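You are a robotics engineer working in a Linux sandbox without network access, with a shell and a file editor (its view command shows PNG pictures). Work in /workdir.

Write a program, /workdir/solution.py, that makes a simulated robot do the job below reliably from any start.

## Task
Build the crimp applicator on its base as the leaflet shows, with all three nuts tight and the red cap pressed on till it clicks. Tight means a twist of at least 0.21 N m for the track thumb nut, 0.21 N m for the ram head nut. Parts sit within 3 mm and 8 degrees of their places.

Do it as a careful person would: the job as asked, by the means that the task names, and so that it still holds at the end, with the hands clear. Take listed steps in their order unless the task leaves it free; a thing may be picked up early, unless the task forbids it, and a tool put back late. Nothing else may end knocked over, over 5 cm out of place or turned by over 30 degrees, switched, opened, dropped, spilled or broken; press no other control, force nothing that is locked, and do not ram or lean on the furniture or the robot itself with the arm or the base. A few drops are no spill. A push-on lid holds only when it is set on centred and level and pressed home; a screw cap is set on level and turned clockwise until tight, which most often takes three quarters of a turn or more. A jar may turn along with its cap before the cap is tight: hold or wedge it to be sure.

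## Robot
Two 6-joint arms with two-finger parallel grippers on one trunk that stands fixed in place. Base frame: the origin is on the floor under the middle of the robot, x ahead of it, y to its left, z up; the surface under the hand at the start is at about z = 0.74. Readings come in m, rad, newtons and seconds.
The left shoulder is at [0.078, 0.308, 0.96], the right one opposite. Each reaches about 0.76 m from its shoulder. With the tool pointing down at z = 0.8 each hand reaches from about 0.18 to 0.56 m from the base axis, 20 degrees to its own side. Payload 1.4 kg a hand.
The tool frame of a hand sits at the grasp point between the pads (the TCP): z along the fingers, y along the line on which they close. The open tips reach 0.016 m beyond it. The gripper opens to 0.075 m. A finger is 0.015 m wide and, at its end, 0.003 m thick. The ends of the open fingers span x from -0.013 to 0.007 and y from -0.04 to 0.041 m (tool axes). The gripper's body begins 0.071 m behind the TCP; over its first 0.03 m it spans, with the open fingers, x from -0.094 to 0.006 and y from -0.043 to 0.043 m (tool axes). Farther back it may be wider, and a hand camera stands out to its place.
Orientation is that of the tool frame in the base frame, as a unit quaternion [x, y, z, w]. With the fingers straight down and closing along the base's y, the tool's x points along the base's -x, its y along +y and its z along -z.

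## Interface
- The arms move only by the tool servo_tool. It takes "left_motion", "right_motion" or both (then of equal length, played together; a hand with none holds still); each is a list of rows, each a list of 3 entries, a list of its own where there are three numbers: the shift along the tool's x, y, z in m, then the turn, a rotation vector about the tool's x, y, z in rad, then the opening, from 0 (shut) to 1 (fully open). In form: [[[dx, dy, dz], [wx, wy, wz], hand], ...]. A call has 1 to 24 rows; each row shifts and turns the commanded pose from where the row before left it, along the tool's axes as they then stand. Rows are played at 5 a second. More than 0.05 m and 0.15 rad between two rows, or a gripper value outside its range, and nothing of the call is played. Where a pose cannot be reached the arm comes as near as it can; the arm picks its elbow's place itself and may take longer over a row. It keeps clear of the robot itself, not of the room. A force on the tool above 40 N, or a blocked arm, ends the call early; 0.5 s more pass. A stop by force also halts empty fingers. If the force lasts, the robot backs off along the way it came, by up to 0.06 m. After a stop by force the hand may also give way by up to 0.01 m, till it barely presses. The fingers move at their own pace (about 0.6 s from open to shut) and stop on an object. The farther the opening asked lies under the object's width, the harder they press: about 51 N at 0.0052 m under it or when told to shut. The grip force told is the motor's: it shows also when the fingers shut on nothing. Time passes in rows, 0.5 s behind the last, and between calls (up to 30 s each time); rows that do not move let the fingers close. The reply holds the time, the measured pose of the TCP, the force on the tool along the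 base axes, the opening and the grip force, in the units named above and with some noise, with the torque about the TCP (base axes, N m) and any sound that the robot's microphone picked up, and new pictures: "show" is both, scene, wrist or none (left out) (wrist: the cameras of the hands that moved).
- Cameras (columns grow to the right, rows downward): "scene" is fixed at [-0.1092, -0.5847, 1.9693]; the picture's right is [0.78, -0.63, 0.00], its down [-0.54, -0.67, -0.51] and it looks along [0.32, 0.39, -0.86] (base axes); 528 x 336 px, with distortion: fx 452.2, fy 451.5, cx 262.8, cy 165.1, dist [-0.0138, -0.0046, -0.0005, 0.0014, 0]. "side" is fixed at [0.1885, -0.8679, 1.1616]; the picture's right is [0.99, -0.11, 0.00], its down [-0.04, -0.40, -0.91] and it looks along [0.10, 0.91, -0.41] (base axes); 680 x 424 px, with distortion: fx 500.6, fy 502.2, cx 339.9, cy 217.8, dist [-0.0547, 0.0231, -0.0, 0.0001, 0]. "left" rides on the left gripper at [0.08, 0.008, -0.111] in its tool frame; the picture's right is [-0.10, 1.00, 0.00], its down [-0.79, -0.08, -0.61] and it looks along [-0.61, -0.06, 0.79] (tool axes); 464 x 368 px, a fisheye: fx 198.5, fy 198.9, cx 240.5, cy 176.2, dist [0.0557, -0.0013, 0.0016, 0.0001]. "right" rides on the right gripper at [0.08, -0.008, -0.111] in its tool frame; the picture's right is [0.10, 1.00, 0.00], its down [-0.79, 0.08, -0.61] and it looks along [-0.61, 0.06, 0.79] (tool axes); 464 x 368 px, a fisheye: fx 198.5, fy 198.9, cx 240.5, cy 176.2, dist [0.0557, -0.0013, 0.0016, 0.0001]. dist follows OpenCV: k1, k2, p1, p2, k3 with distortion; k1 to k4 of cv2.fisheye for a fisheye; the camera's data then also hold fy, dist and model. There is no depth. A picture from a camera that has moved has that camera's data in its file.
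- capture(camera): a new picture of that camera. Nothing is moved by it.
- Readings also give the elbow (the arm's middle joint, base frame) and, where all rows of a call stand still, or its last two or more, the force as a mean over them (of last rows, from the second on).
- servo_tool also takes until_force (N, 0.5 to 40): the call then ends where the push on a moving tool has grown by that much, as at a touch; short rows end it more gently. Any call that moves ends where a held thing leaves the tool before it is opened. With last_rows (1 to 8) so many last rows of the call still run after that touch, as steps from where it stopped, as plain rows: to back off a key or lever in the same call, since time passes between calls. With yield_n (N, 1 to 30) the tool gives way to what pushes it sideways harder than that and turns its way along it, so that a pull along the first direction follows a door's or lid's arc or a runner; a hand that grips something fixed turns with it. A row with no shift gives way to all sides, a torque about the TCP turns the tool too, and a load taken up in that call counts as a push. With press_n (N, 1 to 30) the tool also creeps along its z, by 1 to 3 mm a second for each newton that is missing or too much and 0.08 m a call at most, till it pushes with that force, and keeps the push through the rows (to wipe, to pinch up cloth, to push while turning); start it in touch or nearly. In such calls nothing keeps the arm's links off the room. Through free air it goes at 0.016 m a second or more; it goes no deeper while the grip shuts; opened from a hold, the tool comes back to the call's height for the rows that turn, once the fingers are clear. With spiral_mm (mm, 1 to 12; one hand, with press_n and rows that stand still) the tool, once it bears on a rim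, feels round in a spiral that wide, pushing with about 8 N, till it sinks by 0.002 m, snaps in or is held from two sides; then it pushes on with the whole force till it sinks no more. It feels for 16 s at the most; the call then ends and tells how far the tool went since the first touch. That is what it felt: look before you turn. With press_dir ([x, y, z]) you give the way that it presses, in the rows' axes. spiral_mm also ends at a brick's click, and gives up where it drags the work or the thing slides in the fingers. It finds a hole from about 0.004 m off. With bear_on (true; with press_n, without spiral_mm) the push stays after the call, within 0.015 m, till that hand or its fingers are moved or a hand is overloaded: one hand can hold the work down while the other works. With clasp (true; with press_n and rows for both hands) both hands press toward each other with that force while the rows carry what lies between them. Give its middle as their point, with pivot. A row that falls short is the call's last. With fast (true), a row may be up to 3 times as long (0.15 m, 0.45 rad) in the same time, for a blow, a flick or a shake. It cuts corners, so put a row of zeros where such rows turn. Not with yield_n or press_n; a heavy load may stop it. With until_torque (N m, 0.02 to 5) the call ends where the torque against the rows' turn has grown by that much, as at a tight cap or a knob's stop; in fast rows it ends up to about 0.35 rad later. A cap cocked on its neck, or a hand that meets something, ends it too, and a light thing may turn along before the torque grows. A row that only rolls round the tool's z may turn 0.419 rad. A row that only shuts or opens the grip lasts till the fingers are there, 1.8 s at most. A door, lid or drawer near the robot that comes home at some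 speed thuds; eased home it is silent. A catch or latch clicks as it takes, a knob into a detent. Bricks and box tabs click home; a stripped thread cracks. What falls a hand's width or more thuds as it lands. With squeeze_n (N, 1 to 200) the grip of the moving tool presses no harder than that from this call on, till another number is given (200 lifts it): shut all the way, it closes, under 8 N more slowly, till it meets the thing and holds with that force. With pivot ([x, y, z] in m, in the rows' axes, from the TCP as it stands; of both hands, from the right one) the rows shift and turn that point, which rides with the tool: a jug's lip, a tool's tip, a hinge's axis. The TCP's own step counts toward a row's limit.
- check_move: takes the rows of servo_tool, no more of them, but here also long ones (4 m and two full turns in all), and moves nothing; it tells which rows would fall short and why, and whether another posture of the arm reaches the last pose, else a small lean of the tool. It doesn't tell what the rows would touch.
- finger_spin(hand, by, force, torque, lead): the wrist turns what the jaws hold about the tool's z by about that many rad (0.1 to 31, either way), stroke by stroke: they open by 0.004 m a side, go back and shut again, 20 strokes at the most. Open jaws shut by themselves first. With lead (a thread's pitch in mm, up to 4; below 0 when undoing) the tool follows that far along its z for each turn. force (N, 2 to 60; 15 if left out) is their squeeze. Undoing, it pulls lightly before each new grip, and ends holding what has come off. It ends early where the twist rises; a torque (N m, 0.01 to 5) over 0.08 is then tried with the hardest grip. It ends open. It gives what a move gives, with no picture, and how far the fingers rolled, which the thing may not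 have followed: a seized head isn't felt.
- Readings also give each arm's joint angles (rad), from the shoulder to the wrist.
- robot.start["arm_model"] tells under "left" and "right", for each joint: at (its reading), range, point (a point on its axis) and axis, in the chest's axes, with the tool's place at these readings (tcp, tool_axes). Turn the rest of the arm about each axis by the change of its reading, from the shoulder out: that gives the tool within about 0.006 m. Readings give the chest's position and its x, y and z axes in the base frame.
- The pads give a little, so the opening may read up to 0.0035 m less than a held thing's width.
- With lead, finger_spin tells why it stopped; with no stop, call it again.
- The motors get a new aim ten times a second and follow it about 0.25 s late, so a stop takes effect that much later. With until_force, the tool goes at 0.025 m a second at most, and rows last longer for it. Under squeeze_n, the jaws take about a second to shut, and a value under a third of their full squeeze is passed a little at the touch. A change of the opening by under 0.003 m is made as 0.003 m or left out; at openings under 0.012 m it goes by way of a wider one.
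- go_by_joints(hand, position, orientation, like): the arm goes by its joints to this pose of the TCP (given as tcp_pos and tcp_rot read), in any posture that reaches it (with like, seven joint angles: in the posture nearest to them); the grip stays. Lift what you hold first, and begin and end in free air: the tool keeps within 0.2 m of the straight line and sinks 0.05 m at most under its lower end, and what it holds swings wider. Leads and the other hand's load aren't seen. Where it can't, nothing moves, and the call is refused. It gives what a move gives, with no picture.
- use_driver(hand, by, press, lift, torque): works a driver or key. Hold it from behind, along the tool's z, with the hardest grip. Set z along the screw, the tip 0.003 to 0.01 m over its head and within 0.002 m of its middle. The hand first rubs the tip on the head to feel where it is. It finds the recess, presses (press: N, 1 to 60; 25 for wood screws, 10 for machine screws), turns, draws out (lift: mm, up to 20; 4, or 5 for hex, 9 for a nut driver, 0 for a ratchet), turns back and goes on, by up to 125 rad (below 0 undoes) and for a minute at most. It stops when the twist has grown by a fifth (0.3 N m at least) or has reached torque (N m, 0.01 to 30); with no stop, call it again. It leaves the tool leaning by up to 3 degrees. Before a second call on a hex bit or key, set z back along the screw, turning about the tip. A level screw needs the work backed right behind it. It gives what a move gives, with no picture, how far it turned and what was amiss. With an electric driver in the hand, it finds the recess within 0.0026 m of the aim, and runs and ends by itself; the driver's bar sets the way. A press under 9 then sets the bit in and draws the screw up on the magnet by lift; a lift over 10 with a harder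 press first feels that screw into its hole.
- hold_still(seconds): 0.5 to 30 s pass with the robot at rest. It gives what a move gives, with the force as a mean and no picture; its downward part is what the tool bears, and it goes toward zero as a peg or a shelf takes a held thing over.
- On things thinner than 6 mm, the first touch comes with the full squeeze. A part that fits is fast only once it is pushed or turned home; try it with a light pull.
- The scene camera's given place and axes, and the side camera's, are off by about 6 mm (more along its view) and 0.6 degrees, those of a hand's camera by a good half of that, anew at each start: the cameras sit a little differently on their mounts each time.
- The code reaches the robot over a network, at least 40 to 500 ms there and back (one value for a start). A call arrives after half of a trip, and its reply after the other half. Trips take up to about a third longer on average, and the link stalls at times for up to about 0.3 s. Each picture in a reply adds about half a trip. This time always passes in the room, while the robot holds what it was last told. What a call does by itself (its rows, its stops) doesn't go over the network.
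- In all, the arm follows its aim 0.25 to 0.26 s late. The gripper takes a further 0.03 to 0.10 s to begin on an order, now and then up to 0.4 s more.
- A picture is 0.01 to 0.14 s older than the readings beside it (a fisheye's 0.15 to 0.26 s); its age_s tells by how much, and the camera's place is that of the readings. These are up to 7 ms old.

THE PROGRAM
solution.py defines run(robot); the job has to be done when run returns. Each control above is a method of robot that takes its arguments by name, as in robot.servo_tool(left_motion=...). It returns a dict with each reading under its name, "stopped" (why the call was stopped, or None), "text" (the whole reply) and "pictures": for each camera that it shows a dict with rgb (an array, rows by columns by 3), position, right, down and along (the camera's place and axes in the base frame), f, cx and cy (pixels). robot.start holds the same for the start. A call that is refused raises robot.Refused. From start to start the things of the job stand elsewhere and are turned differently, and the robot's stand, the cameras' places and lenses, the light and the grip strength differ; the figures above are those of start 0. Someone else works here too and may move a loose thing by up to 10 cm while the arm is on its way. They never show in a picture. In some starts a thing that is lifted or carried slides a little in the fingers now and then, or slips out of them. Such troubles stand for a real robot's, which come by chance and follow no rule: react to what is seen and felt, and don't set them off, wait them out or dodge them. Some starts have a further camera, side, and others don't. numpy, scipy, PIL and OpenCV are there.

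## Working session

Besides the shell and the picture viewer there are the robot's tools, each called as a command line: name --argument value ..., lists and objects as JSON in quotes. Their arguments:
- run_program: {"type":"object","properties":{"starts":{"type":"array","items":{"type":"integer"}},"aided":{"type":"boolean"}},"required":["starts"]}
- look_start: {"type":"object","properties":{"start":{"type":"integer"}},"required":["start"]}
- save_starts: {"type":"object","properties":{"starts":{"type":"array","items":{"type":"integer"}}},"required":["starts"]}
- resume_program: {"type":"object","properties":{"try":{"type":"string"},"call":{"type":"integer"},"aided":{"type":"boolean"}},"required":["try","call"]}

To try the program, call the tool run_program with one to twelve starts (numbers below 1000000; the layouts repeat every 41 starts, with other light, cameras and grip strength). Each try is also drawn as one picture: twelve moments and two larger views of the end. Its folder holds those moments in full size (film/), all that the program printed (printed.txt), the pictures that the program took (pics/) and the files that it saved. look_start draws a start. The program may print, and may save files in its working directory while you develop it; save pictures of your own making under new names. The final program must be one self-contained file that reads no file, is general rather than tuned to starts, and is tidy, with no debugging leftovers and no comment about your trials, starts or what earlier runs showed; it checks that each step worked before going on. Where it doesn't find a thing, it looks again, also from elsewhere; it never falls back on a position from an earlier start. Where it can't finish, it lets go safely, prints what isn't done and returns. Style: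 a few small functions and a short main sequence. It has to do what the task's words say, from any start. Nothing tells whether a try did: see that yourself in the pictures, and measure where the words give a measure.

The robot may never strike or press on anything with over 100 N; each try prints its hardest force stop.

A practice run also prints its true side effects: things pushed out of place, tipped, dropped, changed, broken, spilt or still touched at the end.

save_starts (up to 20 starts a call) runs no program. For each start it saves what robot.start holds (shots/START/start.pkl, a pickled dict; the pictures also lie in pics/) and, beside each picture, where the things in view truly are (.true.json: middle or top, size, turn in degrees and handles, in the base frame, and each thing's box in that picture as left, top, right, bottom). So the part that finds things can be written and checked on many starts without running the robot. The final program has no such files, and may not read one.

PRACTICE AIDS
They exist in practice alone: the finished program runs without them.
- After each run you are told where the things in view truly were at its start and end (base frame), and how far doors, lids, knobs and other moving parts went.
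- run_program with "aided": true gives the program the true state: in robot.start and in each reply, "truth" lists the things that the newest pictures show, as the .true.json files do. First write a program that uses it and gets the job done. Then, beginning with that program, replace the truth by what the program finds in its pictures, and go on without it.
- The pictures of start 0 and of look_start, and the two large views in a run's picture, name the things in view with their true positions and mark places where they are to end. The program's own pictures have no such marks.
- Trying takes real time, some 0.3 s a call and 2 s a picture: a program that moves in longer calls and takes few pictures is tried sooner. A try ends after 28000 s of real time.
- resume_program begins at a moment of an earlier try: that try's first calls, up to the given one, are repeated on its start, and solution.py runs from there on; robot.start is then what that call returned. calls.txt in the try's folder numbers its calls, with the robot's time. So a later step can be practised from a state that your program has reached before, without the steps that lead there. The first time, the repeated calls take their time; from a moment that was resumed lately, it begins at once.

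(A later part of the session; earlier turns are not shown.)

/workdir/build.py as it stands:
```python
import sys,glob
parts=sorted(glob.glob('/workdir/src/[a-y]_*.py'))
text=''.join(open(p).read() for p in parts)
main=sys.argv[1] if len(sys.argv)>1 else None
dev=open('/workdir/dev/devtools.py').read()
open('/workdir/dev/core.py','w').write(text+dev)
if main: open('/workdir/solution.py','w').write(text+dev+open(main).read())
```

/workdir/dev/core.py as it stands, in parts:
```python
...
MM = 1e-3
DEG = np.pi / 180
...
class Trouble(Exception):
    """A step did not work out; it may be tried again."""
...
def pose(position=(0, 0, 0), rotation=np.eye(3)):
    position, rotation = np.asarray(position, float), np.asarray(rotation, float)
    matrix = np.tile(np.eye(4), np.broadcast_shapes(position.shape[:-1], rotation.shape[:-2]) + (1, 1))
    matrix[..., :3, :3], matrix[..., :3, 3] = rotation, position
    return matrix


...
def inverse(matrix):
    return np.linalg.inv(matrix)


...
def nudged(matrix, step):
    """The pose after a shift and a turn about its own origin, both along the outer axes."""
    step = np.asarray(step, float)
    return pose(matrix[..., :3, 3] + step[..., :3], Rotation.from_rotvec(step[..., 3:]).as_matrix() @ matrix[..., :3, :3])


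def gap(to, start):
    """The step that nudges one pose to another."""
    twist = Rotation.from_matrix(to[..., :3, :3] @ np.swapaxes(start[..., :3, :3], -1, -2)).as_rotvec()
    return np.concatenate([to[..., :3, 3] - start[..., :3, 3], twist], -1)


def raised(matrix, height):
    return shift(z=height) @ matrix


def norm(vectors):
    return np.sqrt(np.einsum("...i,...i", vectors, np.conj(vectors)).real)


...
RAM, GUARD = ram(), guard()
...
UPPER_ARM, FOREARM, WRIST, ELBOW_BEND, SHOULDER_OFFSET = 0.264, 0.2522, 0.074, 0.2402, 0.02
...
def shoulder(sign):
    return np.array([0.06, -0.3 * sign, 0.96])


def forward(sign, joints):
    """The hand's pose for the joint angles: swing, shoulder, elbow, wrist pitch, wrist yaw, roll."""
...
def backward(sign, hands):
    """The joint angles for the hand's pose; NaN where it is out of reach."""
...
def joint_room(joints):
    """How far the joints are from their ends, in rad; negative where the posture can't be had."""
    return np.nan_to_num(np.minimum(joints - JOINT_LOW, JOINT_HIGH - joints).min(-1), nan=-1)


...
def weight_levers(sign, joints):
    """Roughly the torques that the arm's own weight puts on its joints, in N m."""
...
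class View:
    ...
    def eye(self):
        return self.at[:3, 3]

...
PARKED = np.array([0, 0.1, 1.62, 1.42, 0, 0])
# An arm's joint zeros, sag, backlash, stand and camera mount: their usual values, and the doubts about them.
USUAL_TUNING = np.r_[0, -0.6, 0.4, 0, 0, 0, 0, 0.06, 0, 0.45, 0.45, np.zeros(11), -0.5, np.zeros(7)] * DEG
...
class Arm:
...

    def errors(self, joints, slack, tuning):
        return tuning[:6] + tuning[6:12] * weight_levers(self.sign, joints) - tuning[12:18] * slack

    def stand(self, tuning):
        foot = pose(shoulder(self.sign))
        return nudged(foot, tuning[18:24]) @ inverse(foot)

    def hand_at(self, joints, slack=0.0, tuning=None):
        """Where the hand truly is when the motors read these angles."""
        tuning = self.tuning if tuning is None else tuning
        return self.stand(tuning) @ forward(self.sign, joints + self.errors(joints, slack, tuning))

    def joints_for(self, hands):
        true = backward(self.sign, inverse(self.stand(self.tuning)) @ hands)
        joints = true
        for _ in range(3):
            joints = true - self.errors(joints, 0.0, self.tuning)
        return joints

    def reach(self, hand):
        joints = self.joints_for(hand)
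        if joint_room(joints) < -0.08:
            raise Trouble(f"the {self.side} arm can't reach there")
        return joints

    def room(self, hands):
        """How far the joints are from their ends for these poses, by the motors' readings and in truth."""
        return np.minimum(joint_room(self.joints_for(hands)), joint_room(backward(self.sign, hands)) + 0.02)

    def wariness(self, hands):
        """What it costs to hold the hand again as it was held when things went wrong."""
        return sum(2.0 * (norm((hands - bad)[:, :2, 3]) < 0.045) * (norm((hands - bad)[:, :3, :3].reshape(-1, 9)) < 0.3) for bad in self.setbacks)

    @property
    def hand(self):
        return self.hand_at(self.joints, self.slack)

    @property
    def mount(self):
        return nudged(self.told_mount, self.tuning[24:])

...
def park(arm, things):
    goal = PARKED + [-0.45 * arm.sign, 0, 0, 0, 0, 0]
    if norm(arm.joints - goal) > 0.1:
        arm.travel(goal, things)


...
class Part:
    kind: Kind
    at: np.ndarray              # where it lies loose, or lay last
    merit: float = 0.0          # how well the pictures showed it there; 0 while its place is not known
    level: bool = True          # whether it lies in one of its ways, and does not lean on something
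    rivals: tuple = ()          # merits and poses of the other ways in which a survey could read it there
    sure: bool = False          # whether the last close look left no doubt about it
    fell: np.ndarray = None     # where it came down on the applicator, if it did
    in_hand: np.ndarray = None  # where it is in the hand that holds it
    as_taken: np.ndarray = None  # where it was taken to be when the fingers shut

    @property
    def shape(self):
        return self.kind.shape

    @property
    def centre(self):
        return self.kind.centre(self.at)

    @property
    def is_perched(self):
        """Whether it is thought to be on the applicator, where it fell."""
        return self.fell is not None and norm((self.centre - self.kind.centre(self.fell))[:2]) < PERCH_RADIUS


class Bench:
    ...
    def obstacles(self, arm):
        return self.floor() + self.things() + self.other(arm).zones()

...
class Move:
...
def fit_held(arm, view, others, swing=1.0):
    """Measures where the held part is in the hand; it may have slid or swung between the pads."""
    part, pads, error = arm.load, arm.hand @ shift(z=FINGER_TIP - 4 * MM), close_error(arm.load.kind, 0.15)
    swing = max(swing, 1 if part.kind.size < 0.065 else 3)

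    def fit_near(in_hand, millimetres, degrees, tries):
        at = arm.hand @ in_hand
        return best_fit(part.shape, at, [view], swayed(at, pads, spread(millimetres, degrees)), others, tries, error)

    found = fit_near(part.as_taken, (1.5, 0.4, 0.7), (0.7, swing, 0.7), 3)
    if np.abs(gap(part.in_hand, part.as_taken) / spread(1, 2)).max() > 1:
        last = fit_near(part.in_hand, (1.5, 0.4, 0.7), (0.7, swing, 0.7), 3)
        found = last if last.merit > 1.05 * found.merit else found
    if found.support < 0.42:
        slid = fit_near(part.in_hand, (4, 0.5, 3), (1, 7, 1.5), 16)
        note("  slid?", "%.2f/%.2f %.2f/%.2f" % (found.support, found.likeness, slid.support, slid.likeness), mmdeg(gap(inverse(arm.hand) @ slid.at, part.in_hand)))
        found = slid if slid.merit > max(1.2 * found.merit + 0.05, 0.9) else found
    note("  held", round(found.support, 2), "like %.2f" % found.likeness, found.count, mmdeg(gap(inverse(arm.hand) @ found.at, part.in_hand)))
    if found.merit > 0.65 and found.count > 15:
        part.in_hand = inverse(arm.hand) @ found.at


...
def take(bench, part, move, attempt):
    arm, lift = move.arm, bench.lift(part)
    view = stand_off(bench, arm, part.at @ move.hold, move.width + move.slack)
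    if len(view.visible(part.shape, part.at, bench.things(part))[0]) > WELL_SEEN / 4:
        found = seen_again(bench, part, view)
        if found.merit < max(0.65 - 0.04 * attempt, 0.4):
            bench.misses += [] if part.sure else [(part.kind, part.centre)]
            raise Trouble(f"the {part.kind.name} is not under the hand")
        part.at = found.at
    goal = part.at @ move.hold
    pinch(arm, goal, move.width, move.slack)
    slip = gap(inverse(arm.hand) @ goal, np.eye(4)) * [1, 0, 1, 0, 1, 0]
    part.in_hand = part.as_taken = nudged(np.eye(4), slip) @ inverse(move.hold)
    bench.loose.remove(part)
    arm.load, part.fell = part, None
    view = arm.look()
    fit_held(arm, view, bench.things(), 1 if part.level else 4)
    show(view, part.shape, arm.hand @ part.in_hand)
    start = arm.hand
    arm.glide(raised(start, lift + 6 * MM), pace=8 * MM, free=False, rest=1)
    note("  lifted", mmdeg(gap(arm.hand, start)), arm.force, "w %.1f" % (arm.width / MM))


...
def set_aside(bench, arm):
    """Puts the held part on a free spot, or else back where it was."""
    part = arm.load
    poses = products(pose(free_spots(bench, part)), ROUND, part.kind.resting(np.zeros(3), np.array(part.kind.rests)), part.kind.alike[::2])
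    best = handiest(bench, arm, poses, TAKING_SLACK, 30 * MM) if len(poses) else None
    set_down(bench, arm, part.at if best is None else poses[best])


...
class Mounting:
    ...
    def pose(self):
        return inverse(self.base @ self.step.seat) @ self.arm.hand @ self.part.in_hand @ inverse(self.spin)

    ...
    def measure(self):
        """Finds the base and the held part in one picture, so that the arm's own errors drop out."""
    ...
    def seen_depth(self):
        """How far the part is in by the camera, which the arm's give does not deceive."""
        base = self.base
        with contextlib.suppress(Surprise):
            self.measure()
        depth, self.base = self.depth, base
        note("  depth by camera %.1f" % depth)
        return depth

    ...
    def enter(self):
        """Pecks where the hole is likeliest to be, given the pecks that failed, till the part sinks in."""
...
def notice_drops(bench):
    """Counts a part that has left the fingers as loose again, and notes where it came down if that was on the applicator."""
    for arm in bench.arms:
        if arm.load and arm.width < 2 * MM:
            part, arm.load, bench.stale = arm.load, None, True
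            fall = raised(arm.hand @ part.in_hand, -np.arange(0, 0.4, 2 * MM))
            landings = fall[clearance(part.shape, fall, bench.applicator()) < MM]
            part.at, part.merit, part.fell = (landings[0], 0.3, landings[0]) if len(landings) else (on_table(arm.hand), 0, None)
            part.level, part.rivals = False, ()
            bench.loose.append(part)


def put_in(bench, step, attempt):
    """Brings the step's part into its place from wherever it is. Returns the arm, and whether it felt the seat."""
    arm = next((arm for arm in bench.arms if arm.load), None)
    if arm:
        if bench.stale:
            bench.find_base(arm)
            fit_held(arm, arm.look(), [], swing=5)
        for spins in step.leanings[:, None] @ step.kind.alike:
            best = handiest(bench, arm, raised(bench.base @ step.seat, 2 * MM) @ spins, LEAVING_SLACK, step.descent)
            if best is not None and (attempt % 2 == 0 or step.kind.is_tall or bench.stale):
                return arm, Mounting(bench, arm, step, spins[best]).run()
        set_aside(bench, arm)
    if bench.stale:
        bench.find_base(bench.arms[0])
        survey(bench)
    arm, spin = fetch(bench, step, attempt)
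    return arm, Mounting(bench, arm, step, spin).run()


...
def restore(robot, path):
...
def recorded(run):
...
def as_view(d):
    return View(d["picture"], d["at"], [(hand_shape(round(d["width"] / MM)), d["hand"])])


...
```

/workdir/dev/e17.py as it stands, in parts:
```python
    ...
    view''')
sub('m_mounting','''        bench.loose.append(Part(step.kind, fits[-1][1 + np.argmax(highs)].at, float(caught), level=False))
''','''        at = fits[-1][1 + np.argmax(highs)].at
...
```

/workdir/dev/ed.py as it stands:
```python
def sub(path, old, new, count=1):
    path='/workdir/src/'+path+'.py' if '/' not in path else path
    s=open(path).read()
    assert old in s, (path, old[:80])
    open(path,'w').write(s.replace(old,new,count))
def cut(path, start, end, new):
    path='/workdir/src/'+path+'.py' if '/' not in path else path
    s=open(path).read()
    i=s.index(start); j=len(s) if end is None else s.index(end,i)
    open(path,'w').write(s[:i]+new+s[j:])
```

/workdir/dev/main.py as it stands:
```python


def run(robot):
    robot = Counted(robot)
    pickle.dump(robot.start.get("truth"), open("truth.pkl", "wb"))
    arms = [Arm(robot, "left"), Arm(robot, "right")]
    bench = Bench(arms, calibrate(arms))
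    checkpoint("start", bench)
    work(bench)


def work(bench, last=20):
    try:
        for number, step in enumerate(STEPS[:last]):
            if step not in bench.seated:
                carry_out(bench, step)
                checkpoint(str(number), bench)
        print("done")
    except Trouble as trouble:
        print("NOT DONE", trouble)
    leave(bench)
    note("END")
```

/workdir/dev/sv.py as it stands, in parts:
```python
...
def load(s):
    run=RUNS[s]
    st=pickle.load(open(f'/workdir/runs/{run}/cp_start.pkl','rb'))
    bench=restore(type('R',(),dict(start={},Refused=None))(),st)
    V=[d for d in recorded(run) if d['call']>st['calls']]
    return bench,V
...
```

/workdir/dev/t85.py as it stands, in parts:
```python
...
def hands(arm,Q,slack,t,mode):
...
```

```bash
cd /workdir; cp -r src src_bak_054; grep -n "joint_room\|\.room(" src/*.py | cut -c1-190; cat dev/ed.py; grep -n "def restore" -A25 dev/devtools.py
```

```text
src/c_hand.py:84:def joint_room(joints):
src/e_arm.py:75:        if joint_room(joints) < -0.08:
src/e_arm.py:81:        return np.minimum(joint_room(self.joints_for(hands)), joint_room(backward(self.sign, hands)) + 0.02)
src/e_arm.py:196:        if joint_room(path).min() < -0.04:
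src/e_arm.py:226:        return np.where(joint_room(over)[:, None] > 0.02, over, lifted)
src/e_arm.py:254:        if joint_room(goal) < -0.02:
src/f_calibrate.py:58:    hands = hands[(arm.would_see(hands, carry(base, BASE.points[::25])).mean(1) > 0.85) & (arm.room(hands) > 0.03)]
src/i_planning.py:31:    room = np.minimum(arm.room(hands), joint_room(arm.joints_for(raised(hands, lift))) + 0.02)
src/j_looking.py:14:    hands = hands[joint_room(backward(sign, hands)) > 0.1]
src/j_looking.py:43:        if joint_room(arm.joints_for(hands[i])) > 0.02:
src/j_looking.py:64:    hands = hands[joint_room(arm.joints_for(hands)) > 0.03]
src/l_handling.py:35:    joints = joints if joint_room(joints) > 0 else arm.exits(arm.reach(hand))[0]
def sub(path, old, new, count=1):
    path='/workdir/src/'+path+'.py' if '/' not in path else path
    s=open(path).read()
    assert old in s, (path, old[:80])
    open(path,'w').write(s.replace(old,new,count))
def cut(path, start, end, new):
    path='/workdir/src/'+path+'.py' if '/' not in path else path
    s=open(path).read()
    i=s.index(start); j=len(s) if end is None else s.index(end,i)
    open(path,'w').write(s[:i]+new+s[j:])
69:def restore(robot, path):
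70-    state = pickle.load(open(path, "rb")) if isinstance(path, str) else path
71-    robot = Counted(robot, state["calls"])
72-    robot.pics = state.get("pics") or {s: pickle.load(open("/workdir/shots/37/start.pkl", "rb"))["pictures"][s] for s in ("left", "right")}
73-    arms = []
74-    for d in state["arms"]:
75-        a = Arm.__new__(Arm); a.heard = ""; a.trail, a.setbacks, a.errand = [], [], np.eye(4); a.__dict__.update(d, robot=robot, load=None, reply=robot.start); arms.append(a)
76-        pic = robot.pics[a.side]
77-        a.sight = View(dict(pic, rgb=np.zeros(pic.get("shape", pic["rgb"].shape), np.uint8)), a.told_mount)
78-    bench = Bench(arms, state["first_base"])
79-    kinds = {s.kind.name: s.kind for s in STEPS}
80-    bench.base, bench.boards, bench.stale = state["base"], state["boards"], state.get("stale", False)
81-    bench.loose = [Part(kinds[n], at, *(rest or [1.0])) for n, at, *rest in state["loose"]]
82-    bench.seated = [STEPS[i] for i in state["seated"]]
83-    return bench
84-
85-
86-def note_parts(bench, parts=None):
87-    note("parts", " | ".join("%s %.2f %s t%.0f" % (p.kind.name, p.merit, str((carry(inverse(bench.first_base), p.centre)[:2] / MM).round().astype(int).tolist()).replace(" ", ""),
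88-                                                    np.arccos(np.clip(p.at[2, 2], -1, 1)) / DEG) for p in parts or bench.loose))
89-
90-
91-def truth_note(bench, arm, kind, at):
92-    same = [t for t in getattr(arm, "truth", None) or [] if kind.name.split()[-1] in t["name"] and kind.name.split()[0] in t["name"]]
93-    if not same:
94-        return ""
```

```bash
cd /workdir/dev; cat > e22.py <<'EOF'
from ed import *
cut('e_arm','    def errors(self','    def wariness', '''    def errors(self, joints, slack, tuning):
        """How far the joints truly are from their readings; the hand's offset comes about through them, too."""
        offsets = (backward(self.sign, pose(tuning[18:21] / 1000) @ forward(self.sign, joints)) - joints) * 1000
        return tuning[:6] + tuning[6:12] * weight_levers(self.sign, joints) - tuning[12:18] * slack + offsets

    def stand(self, tuning):
        foot = pose(shoulder(self.sign))
        return nudged(foot, np.r_[0, 0, 0, tuning[21:24]]) @ inverse(foot)

    def hand_at(self, joints, slack=0.0, tuning=None):
        """Where the hand truly is when the motors read these angles."""
        tuning = self.tuning if tuning is None else tuning
        return self.stand(tuning) @ forward(self.sign, joints + self.errors(joints, slack, tuning))

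    def joints_for(self, hands):
        """The motors' angles for these true poses. The elbow's error goes as 1 / bend, which is solved for outright."""
        true = joints = backward(self.sign, inverse(self.stand(self.tuning)) @ hands)
        for _ in range(3):
            errors = self.errors(joints, 0.0, self.tuning)
            true_bend, bend, error = true[..., 2] - ELBOW_BEND, joints[..., 2] - ELBOW_BEND, errors[..., 2]
            with np.errstate(invalid="ignore"):
                rest = (np.sqrt(true_bend ** 2 - 4 * error * bend) - true_bend) / 2 + error
            joints = true - errors + rest[..., None] * [0, -0.5, 1, -0.5, 0, 0]
        return joints

    def room(self, joints):
        """How far the joints are from their ends; the greater the hand's offset, the less the arm can be stretched."""
        return np.fmin(joint_room(joints), joints[..., 2] - ELBOW_BEND - np.sqrt(norm(self.tuning[18:21]) / 0.1))

    def leeway(self, hands):
        """The room of the joints for these poses, by the motors' readings and in truth."""
        return np.minimum(self.room(self.joints_for(hands)), joint_room(backward(self.sign, hands)) + 0.02)

    def reach(self, hand):
        joints = self.joints_for(hand)
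        if self.room(joints) < -0.08:
            raise Trouble(f"the {self.side} arm can't reach there")
        return joints

''')
sub('e_arm',"joint zeros, sag, backlash, stand and camera mount","joint zeros, sag, backlash, offset, stand and camera mount")
sub('e_arm','joint_room(path).min()','self.room(path).min()')
sub('e_arm','joint_room(over)[:, None]','self.room(over)[:, None]')
sub('e_arm','if joint_room(goal)','if self.room(goal)')
sub('f_calibrate','arm.room(hands)','arm.leeway(hands)')
sub('i_planning','np.minimum(arm.room(hands), joint_room(arm.joints_for(raised(hands, lift))) + 0.02)','np.minimum(arm.leeway(hands), arm.room(arm.joints_for(raised(hands, lift))) + 0.02)')
sub('j_looking','if joint_room(arm.joints_for(hands[i])) > 0.02','if arm.leeway(hands[i]) > 0.02')
sub('j_looking','hands[joint_room(arm.joints_for(hands)) > 0.03]','hands[arm.leeway(hands) > 0.03]')
sub('l_handling','joints if joint_room(joints) > 0','joints if arm.room(joints) > 0')
sub('g_bench','''    as_taken: np.ndarray = None  # where it was taken to be when the fingers shut
''','''    as_taken: np.ndarray = None  # where it was taken to be when the fingers shut
    tries: int = 0              # how often it has been tried in its place since then
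''')
sub('l_handling','''    if found.support < 0.42:
        slid = fit_near(part.in_hand, (4, 0.5, 3), (1, 7, 1.5), 16)
''','''    if found.support < 0.42 or part.tries > 1:
        slid = fit_near(part.in_hand, *(((7, 0.5, 7), (1, 5, 1.5), 40) if part.tries > 1 else ((4, 0.5, 3), (1, 7, 1.5), 16)))
''')
sub('l_handling','arm.load, part.fell = part, None','arm.load, part.fell, part.tries = part, None, 0')
sub('m_mounting','''        self.measure()
        if not self.enter():''','''        self.part.tries += 1
        self.measure()
        if not self.enter():''')
sub('p_job','''    if arm:
        if bench.stale:''','''    if arm:
        arm.load.tries += 1
        if bench.stale:''')
sub('p_job','(attempt % 2 == 0 or step.kind.is_tall or bench.stale)','arm.load.tries < (8 if step.kind.is_tall else 4)')
cut('p_job','    for arm in bench.arms:\n        with contextlib.suppress(Trouble):\n            if arm.load',None,'''    for arm in 3 * bench.arms:
        with contextlib.suppress(Trouble):
            if arm.load:
                set_aside(bench, arm)
        with contextlib.suppress(Trouble):
            park(arm, bench.obstacles(arm))
''')
EOF
python e22.py; cd ..; python build.py dev/main.py; cd dev; cat > t86.py <<'EOF'
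from t37 import *
import time
np.set_printoptions(linewidth=200,suppress=True,precision=2)
for run,k in (('052_start103',0),('052_start96',0),('052_start102',1)):
    b=restore(Rb,f'/workdir/runs/{run}/cp_start.pkl'); arm=b.arms[k]
    rng=np.random.default_rng(0)
    q=rng.uniform((-1,0,0.42,-0.5,-1,-1.9),(1,1.3,2.3,1.4,1,1.9),(10000,6))
    q=q[arm.room(q)>-0.04]
    h=arm.hand_at(q); t=time.time(); q2=arm.joints_for(h); t=time.time()-t
    e=gap(arm.hand_at(np.nan_to_num(q2)),h); ok=np.isfinite(q2).all(1)
    print(run,len(q),'t %.3f'%t,'nan',(~ok).sum(),'pos err mm',np.percentile(norm(e[ok,:3])/MM,[50,90,99,100]),'deg',np.percentile(norm(e[ok,3:])/DEG,[50,99,100]), 'minelbow',q[:,2].min())
    bad=ok&(norm(e[:,:3])>0.1*MM); print(bad.sum(), np.percentile(q[bad,2],[10,50,90]) if bad.any() else '')
run='052_start83'
b=restore(Rb,f'/workdir/runs/{run}/cp_17.pkl'); arm=b.arms[1]
for d in [d for d in recorded(run) if d['call'] in (1007,1010,1012,1023,1027,1036)]:
    part=Part(GUARD,np.eye(4)); part.in_hand=part.as_taken=d['load'][1]; part.tries=2
    arm.load=part; arm.joints=arm.joints_for(d['hand']); arm.slack=np.zeros(6)
    v=as_view(d); t=time.time(); fit_held(arm,v,[]); print(time.time()-t)
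EOF
OMP_NUM_THREADS=1 python t86.py
```

```text
052_start103 8300 t 0.024 nan 1 pos err mm [0.01 0.02 0.04 0.16] deg [0.   0.01 0.04] minelbow 0.7209489265218308
6 [1.53 2.25 2.29]
052_start96 8490 t 0.025 nan 0 pos err mm [0.   0.01 0.02 0.06] deg [0.   0.   0.01] minelbow 0.6829418280375836
0 
052_start102 10000 t 0.032 nan 0 pos err mm [0. 0. 0. 0.] deg [0. 0. 0.] minelbow 0.4200203001072454
0 
   1   slid? 0.49/0.61 0.68/0.89 [ 4.59 -0.05  3.25 -0.15 -1.76 -0.1 ]
   1   held 0.68 like 0.89 100 [ 4.59 -0.05  3.25 -0.15 -1.76 -0.1 ]
0.2940702438354492
   2   slid? 0.58/0.71 0.68/0.83 [ 7.56 -0.02  8.93 -0.06 -4.87 -0.05]
   2   held 0.58 like 0.71 109 [-0.14 -0.01  0.1  -0.08 -0.86 -0.1 ]
0.2938425540924072
   2   slid? 0.36/0.51 0.59/0.72 [11.05  0.02  8.88 -0.1  -2.89 -0.03]
   2   held 0.59 like 0.72 102 [11.05  0.02  8.88 -0.1  -2.89 -0.03]
0.3003807067871094
   2   slid? 0.51/0.65 0.64/0.82 [10.85 -0.11  4.87 -0.08  0.41 -0.27]
   2   held 0.64 like 0.82 132 [10.85 -0.11  4.87 -0.08  0.41 -0.27]
0.29820775985717773
   3   slid? 0.44/0.70 0.64/0.84 [10.54  0.09  5.34 -0.22  0.04 -0.1 ]
   3   held 0.64 like 0.84 132 [10.54  0.09  5.34 -0.22  0.04 -0.1 ]
0.28652381896972656
   3   slid? 0.49/0.61 0.63/0.84 [10.41  0.1   5.33 -0.08  0.07  0.17]
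   3   held 0.63 like 0.84 132 [10.41  0.1   5.33 -0.08  0.07  0.17]
0.2903430461883545
```

```bash
cd /workdir; for r in 051_start76 052_start78; do grep -B12 -A6 "passed its limit" runs/$r/log.txt | cut -c1-170; echo; done
```

```text
 818 stopped: stopped in row 12 (left hand): the torque grew by the amount asked; the commanded pose is now the measured one []
 819    stroke 33 total 6.16 2 [-1.68 -1.    1.12] w 25.8 [ 0.1  0.1 -0.1] [-0.1, -0.03, 0.01]
 823 stopped: stopped in row 3 (left hand): the torque grew by the amount asked; the commanded pose is now the measured one []
 824    stroke 1 total 6.17 3 [-0.72 -1.56 -0.11] w 26.0 [ 1.  -0.2  1. ] [-0.23, -0.2, 0.09]
 827   base 0.48 393 [-0.3  -0.12  0.09 -0.21  0.02 -0.14]
 827   seat 88 [ 0.06 -0.01  0.03 -0.26 -0.47  0.  ] like 0.45 [0.36 0.12 0.18 0.18 0.1  0.15]
 827 CHECKPOINT 12 468
 827 STEP 13 ram attempt 0
 838   choices 52 [(1.38, 0.43, 0.68, 'L', 88), (1.35, 0.4, 0.67, 'L', 88), (1.35, 0.4, 0.67, 'L', 88), (1.35, 0.42, 0.68, 'L', 88)]
 838   examined ram 0.43 like 0.68 409 moved 2.8 True TRUTH d [-3.2  2.2  1.8] tilt 90/88
 841 plan ram share 0.0 lean 0 13.3 [('left', 6, 2, 90.0, 0, [0.35, 0.2, 0.76], [0.0, 1.0, 0.1]), ('left', 5, 2, -52.5, 0, [0.47, -0.03, 0.78], [0.0, 0.0, 1.0])]
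 848   hover 0.34 like 0.62 212 [ 1.85 -0.95  1.4  -0.23 -0.37  0.39]
 849 stopped: stopped in row 6 (left hand): the force on the tool passed its limit at 40 N (the readings are from after the stop); the commanded pose is now the measured 
 851 TROUBLE the left arm was stopped 
 851 STEP 13 ram attempt 1
 855 search 0.4619361645851324 0.6133473517811897 518 [0.44 0.02 0.74]
 867 board 0.7349612979956143 [-0.    0.   -0.    0.    0.    0.04]
 882 board 0.507189613347983 [-0.57 -1.11  0.01  0.01 -0.01  0.27]
 893 parts ram 0.85 [-182,-159] t89 | wire crimper 0.90 [42,-286] t0 | insulation crimper 0.72 [42,-356] t0 | wire dial 0.70 [-107,-182] t2 | insulation dial 0.85 [-189,-

 710   held 0.35 like 0.45 33 [-0.4   0.04  0.06  0.01  0.26 -0.01]
 713    ['heard: snap']
 713   peck aim [ 0.01 -0.02  0.  ] got [ 0.5   1.58 -0.15] h -8.5 F [ 0.4 -0.4  5.2]
 717   base first 0.31 0.27 0.32
 717   base 0.32 364 [ 0.3  -0.96 -0.45 -0.77 -0.05  0.17]
 717   seat 56 [ 0.34 -0.16  1.3   1.18 -0.74  0.01] like 0.68 [0.38 0.33 0.19 0.2  0.33]
 717 CHECKPOINT 6 378
 717 STEP 7 feed track attempt 0
 724   choices 14 [(1.38, 0.45, 0.79, 'f', 15), (1.31, 0.44, 0.81, 'f', 16), (1.29, 0.47, 0.81, 'f', 13), (0.88, 0.33, 0.52, 'f', 15)]
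 724   examined feed track 0.45 like 0.79 195 moved 3.1 False TRUTH d [-1.3  0.2 -2.1] tilt 16/16
 725 plan feed track share 0.0 lean 0 2.9 [('left', 1, 0, -7.5, 0, [0.47, 0.07, 0.78], [0.0, 0.0, 1.0])]
 728   hover 0.42 like 0.72 110 [ 1.26 -0.92 -1.36  0.49 -2.12  0.24]
 729 stopped: stopped in row 6 (left hand): the force on the tool passed its limit at 40 N (the readings are from after the stop); the commanded pose is now the measured 
 730 TROUBLE the left arm was stopped 
 730 STEP 7 feed track attempt 1
 735 search 0.36419267564925856 0.5347236413925219 626 [0.49 0.02 0.74]
 749 board 0.5470687228158769 [-0.03  0.93  0.01 -0.    0.    0.03]
 765 board 0.3996689376665929 [ 0.11 -0.18 -0.01 -0.    0.   -0.04]
 783 parts feed track 0.73 [-194,336] t12 | strip guide 0.88 [-76,336] t5 | drag washer 0.99 [-89,224] t9 | drag washer 0.95 [-126,165] t0 | thumb nut 0.94 [-10,164] t3 |
```

```bash
cd /workdir; python build.py dev/main.py
```

```text
(no output)
```

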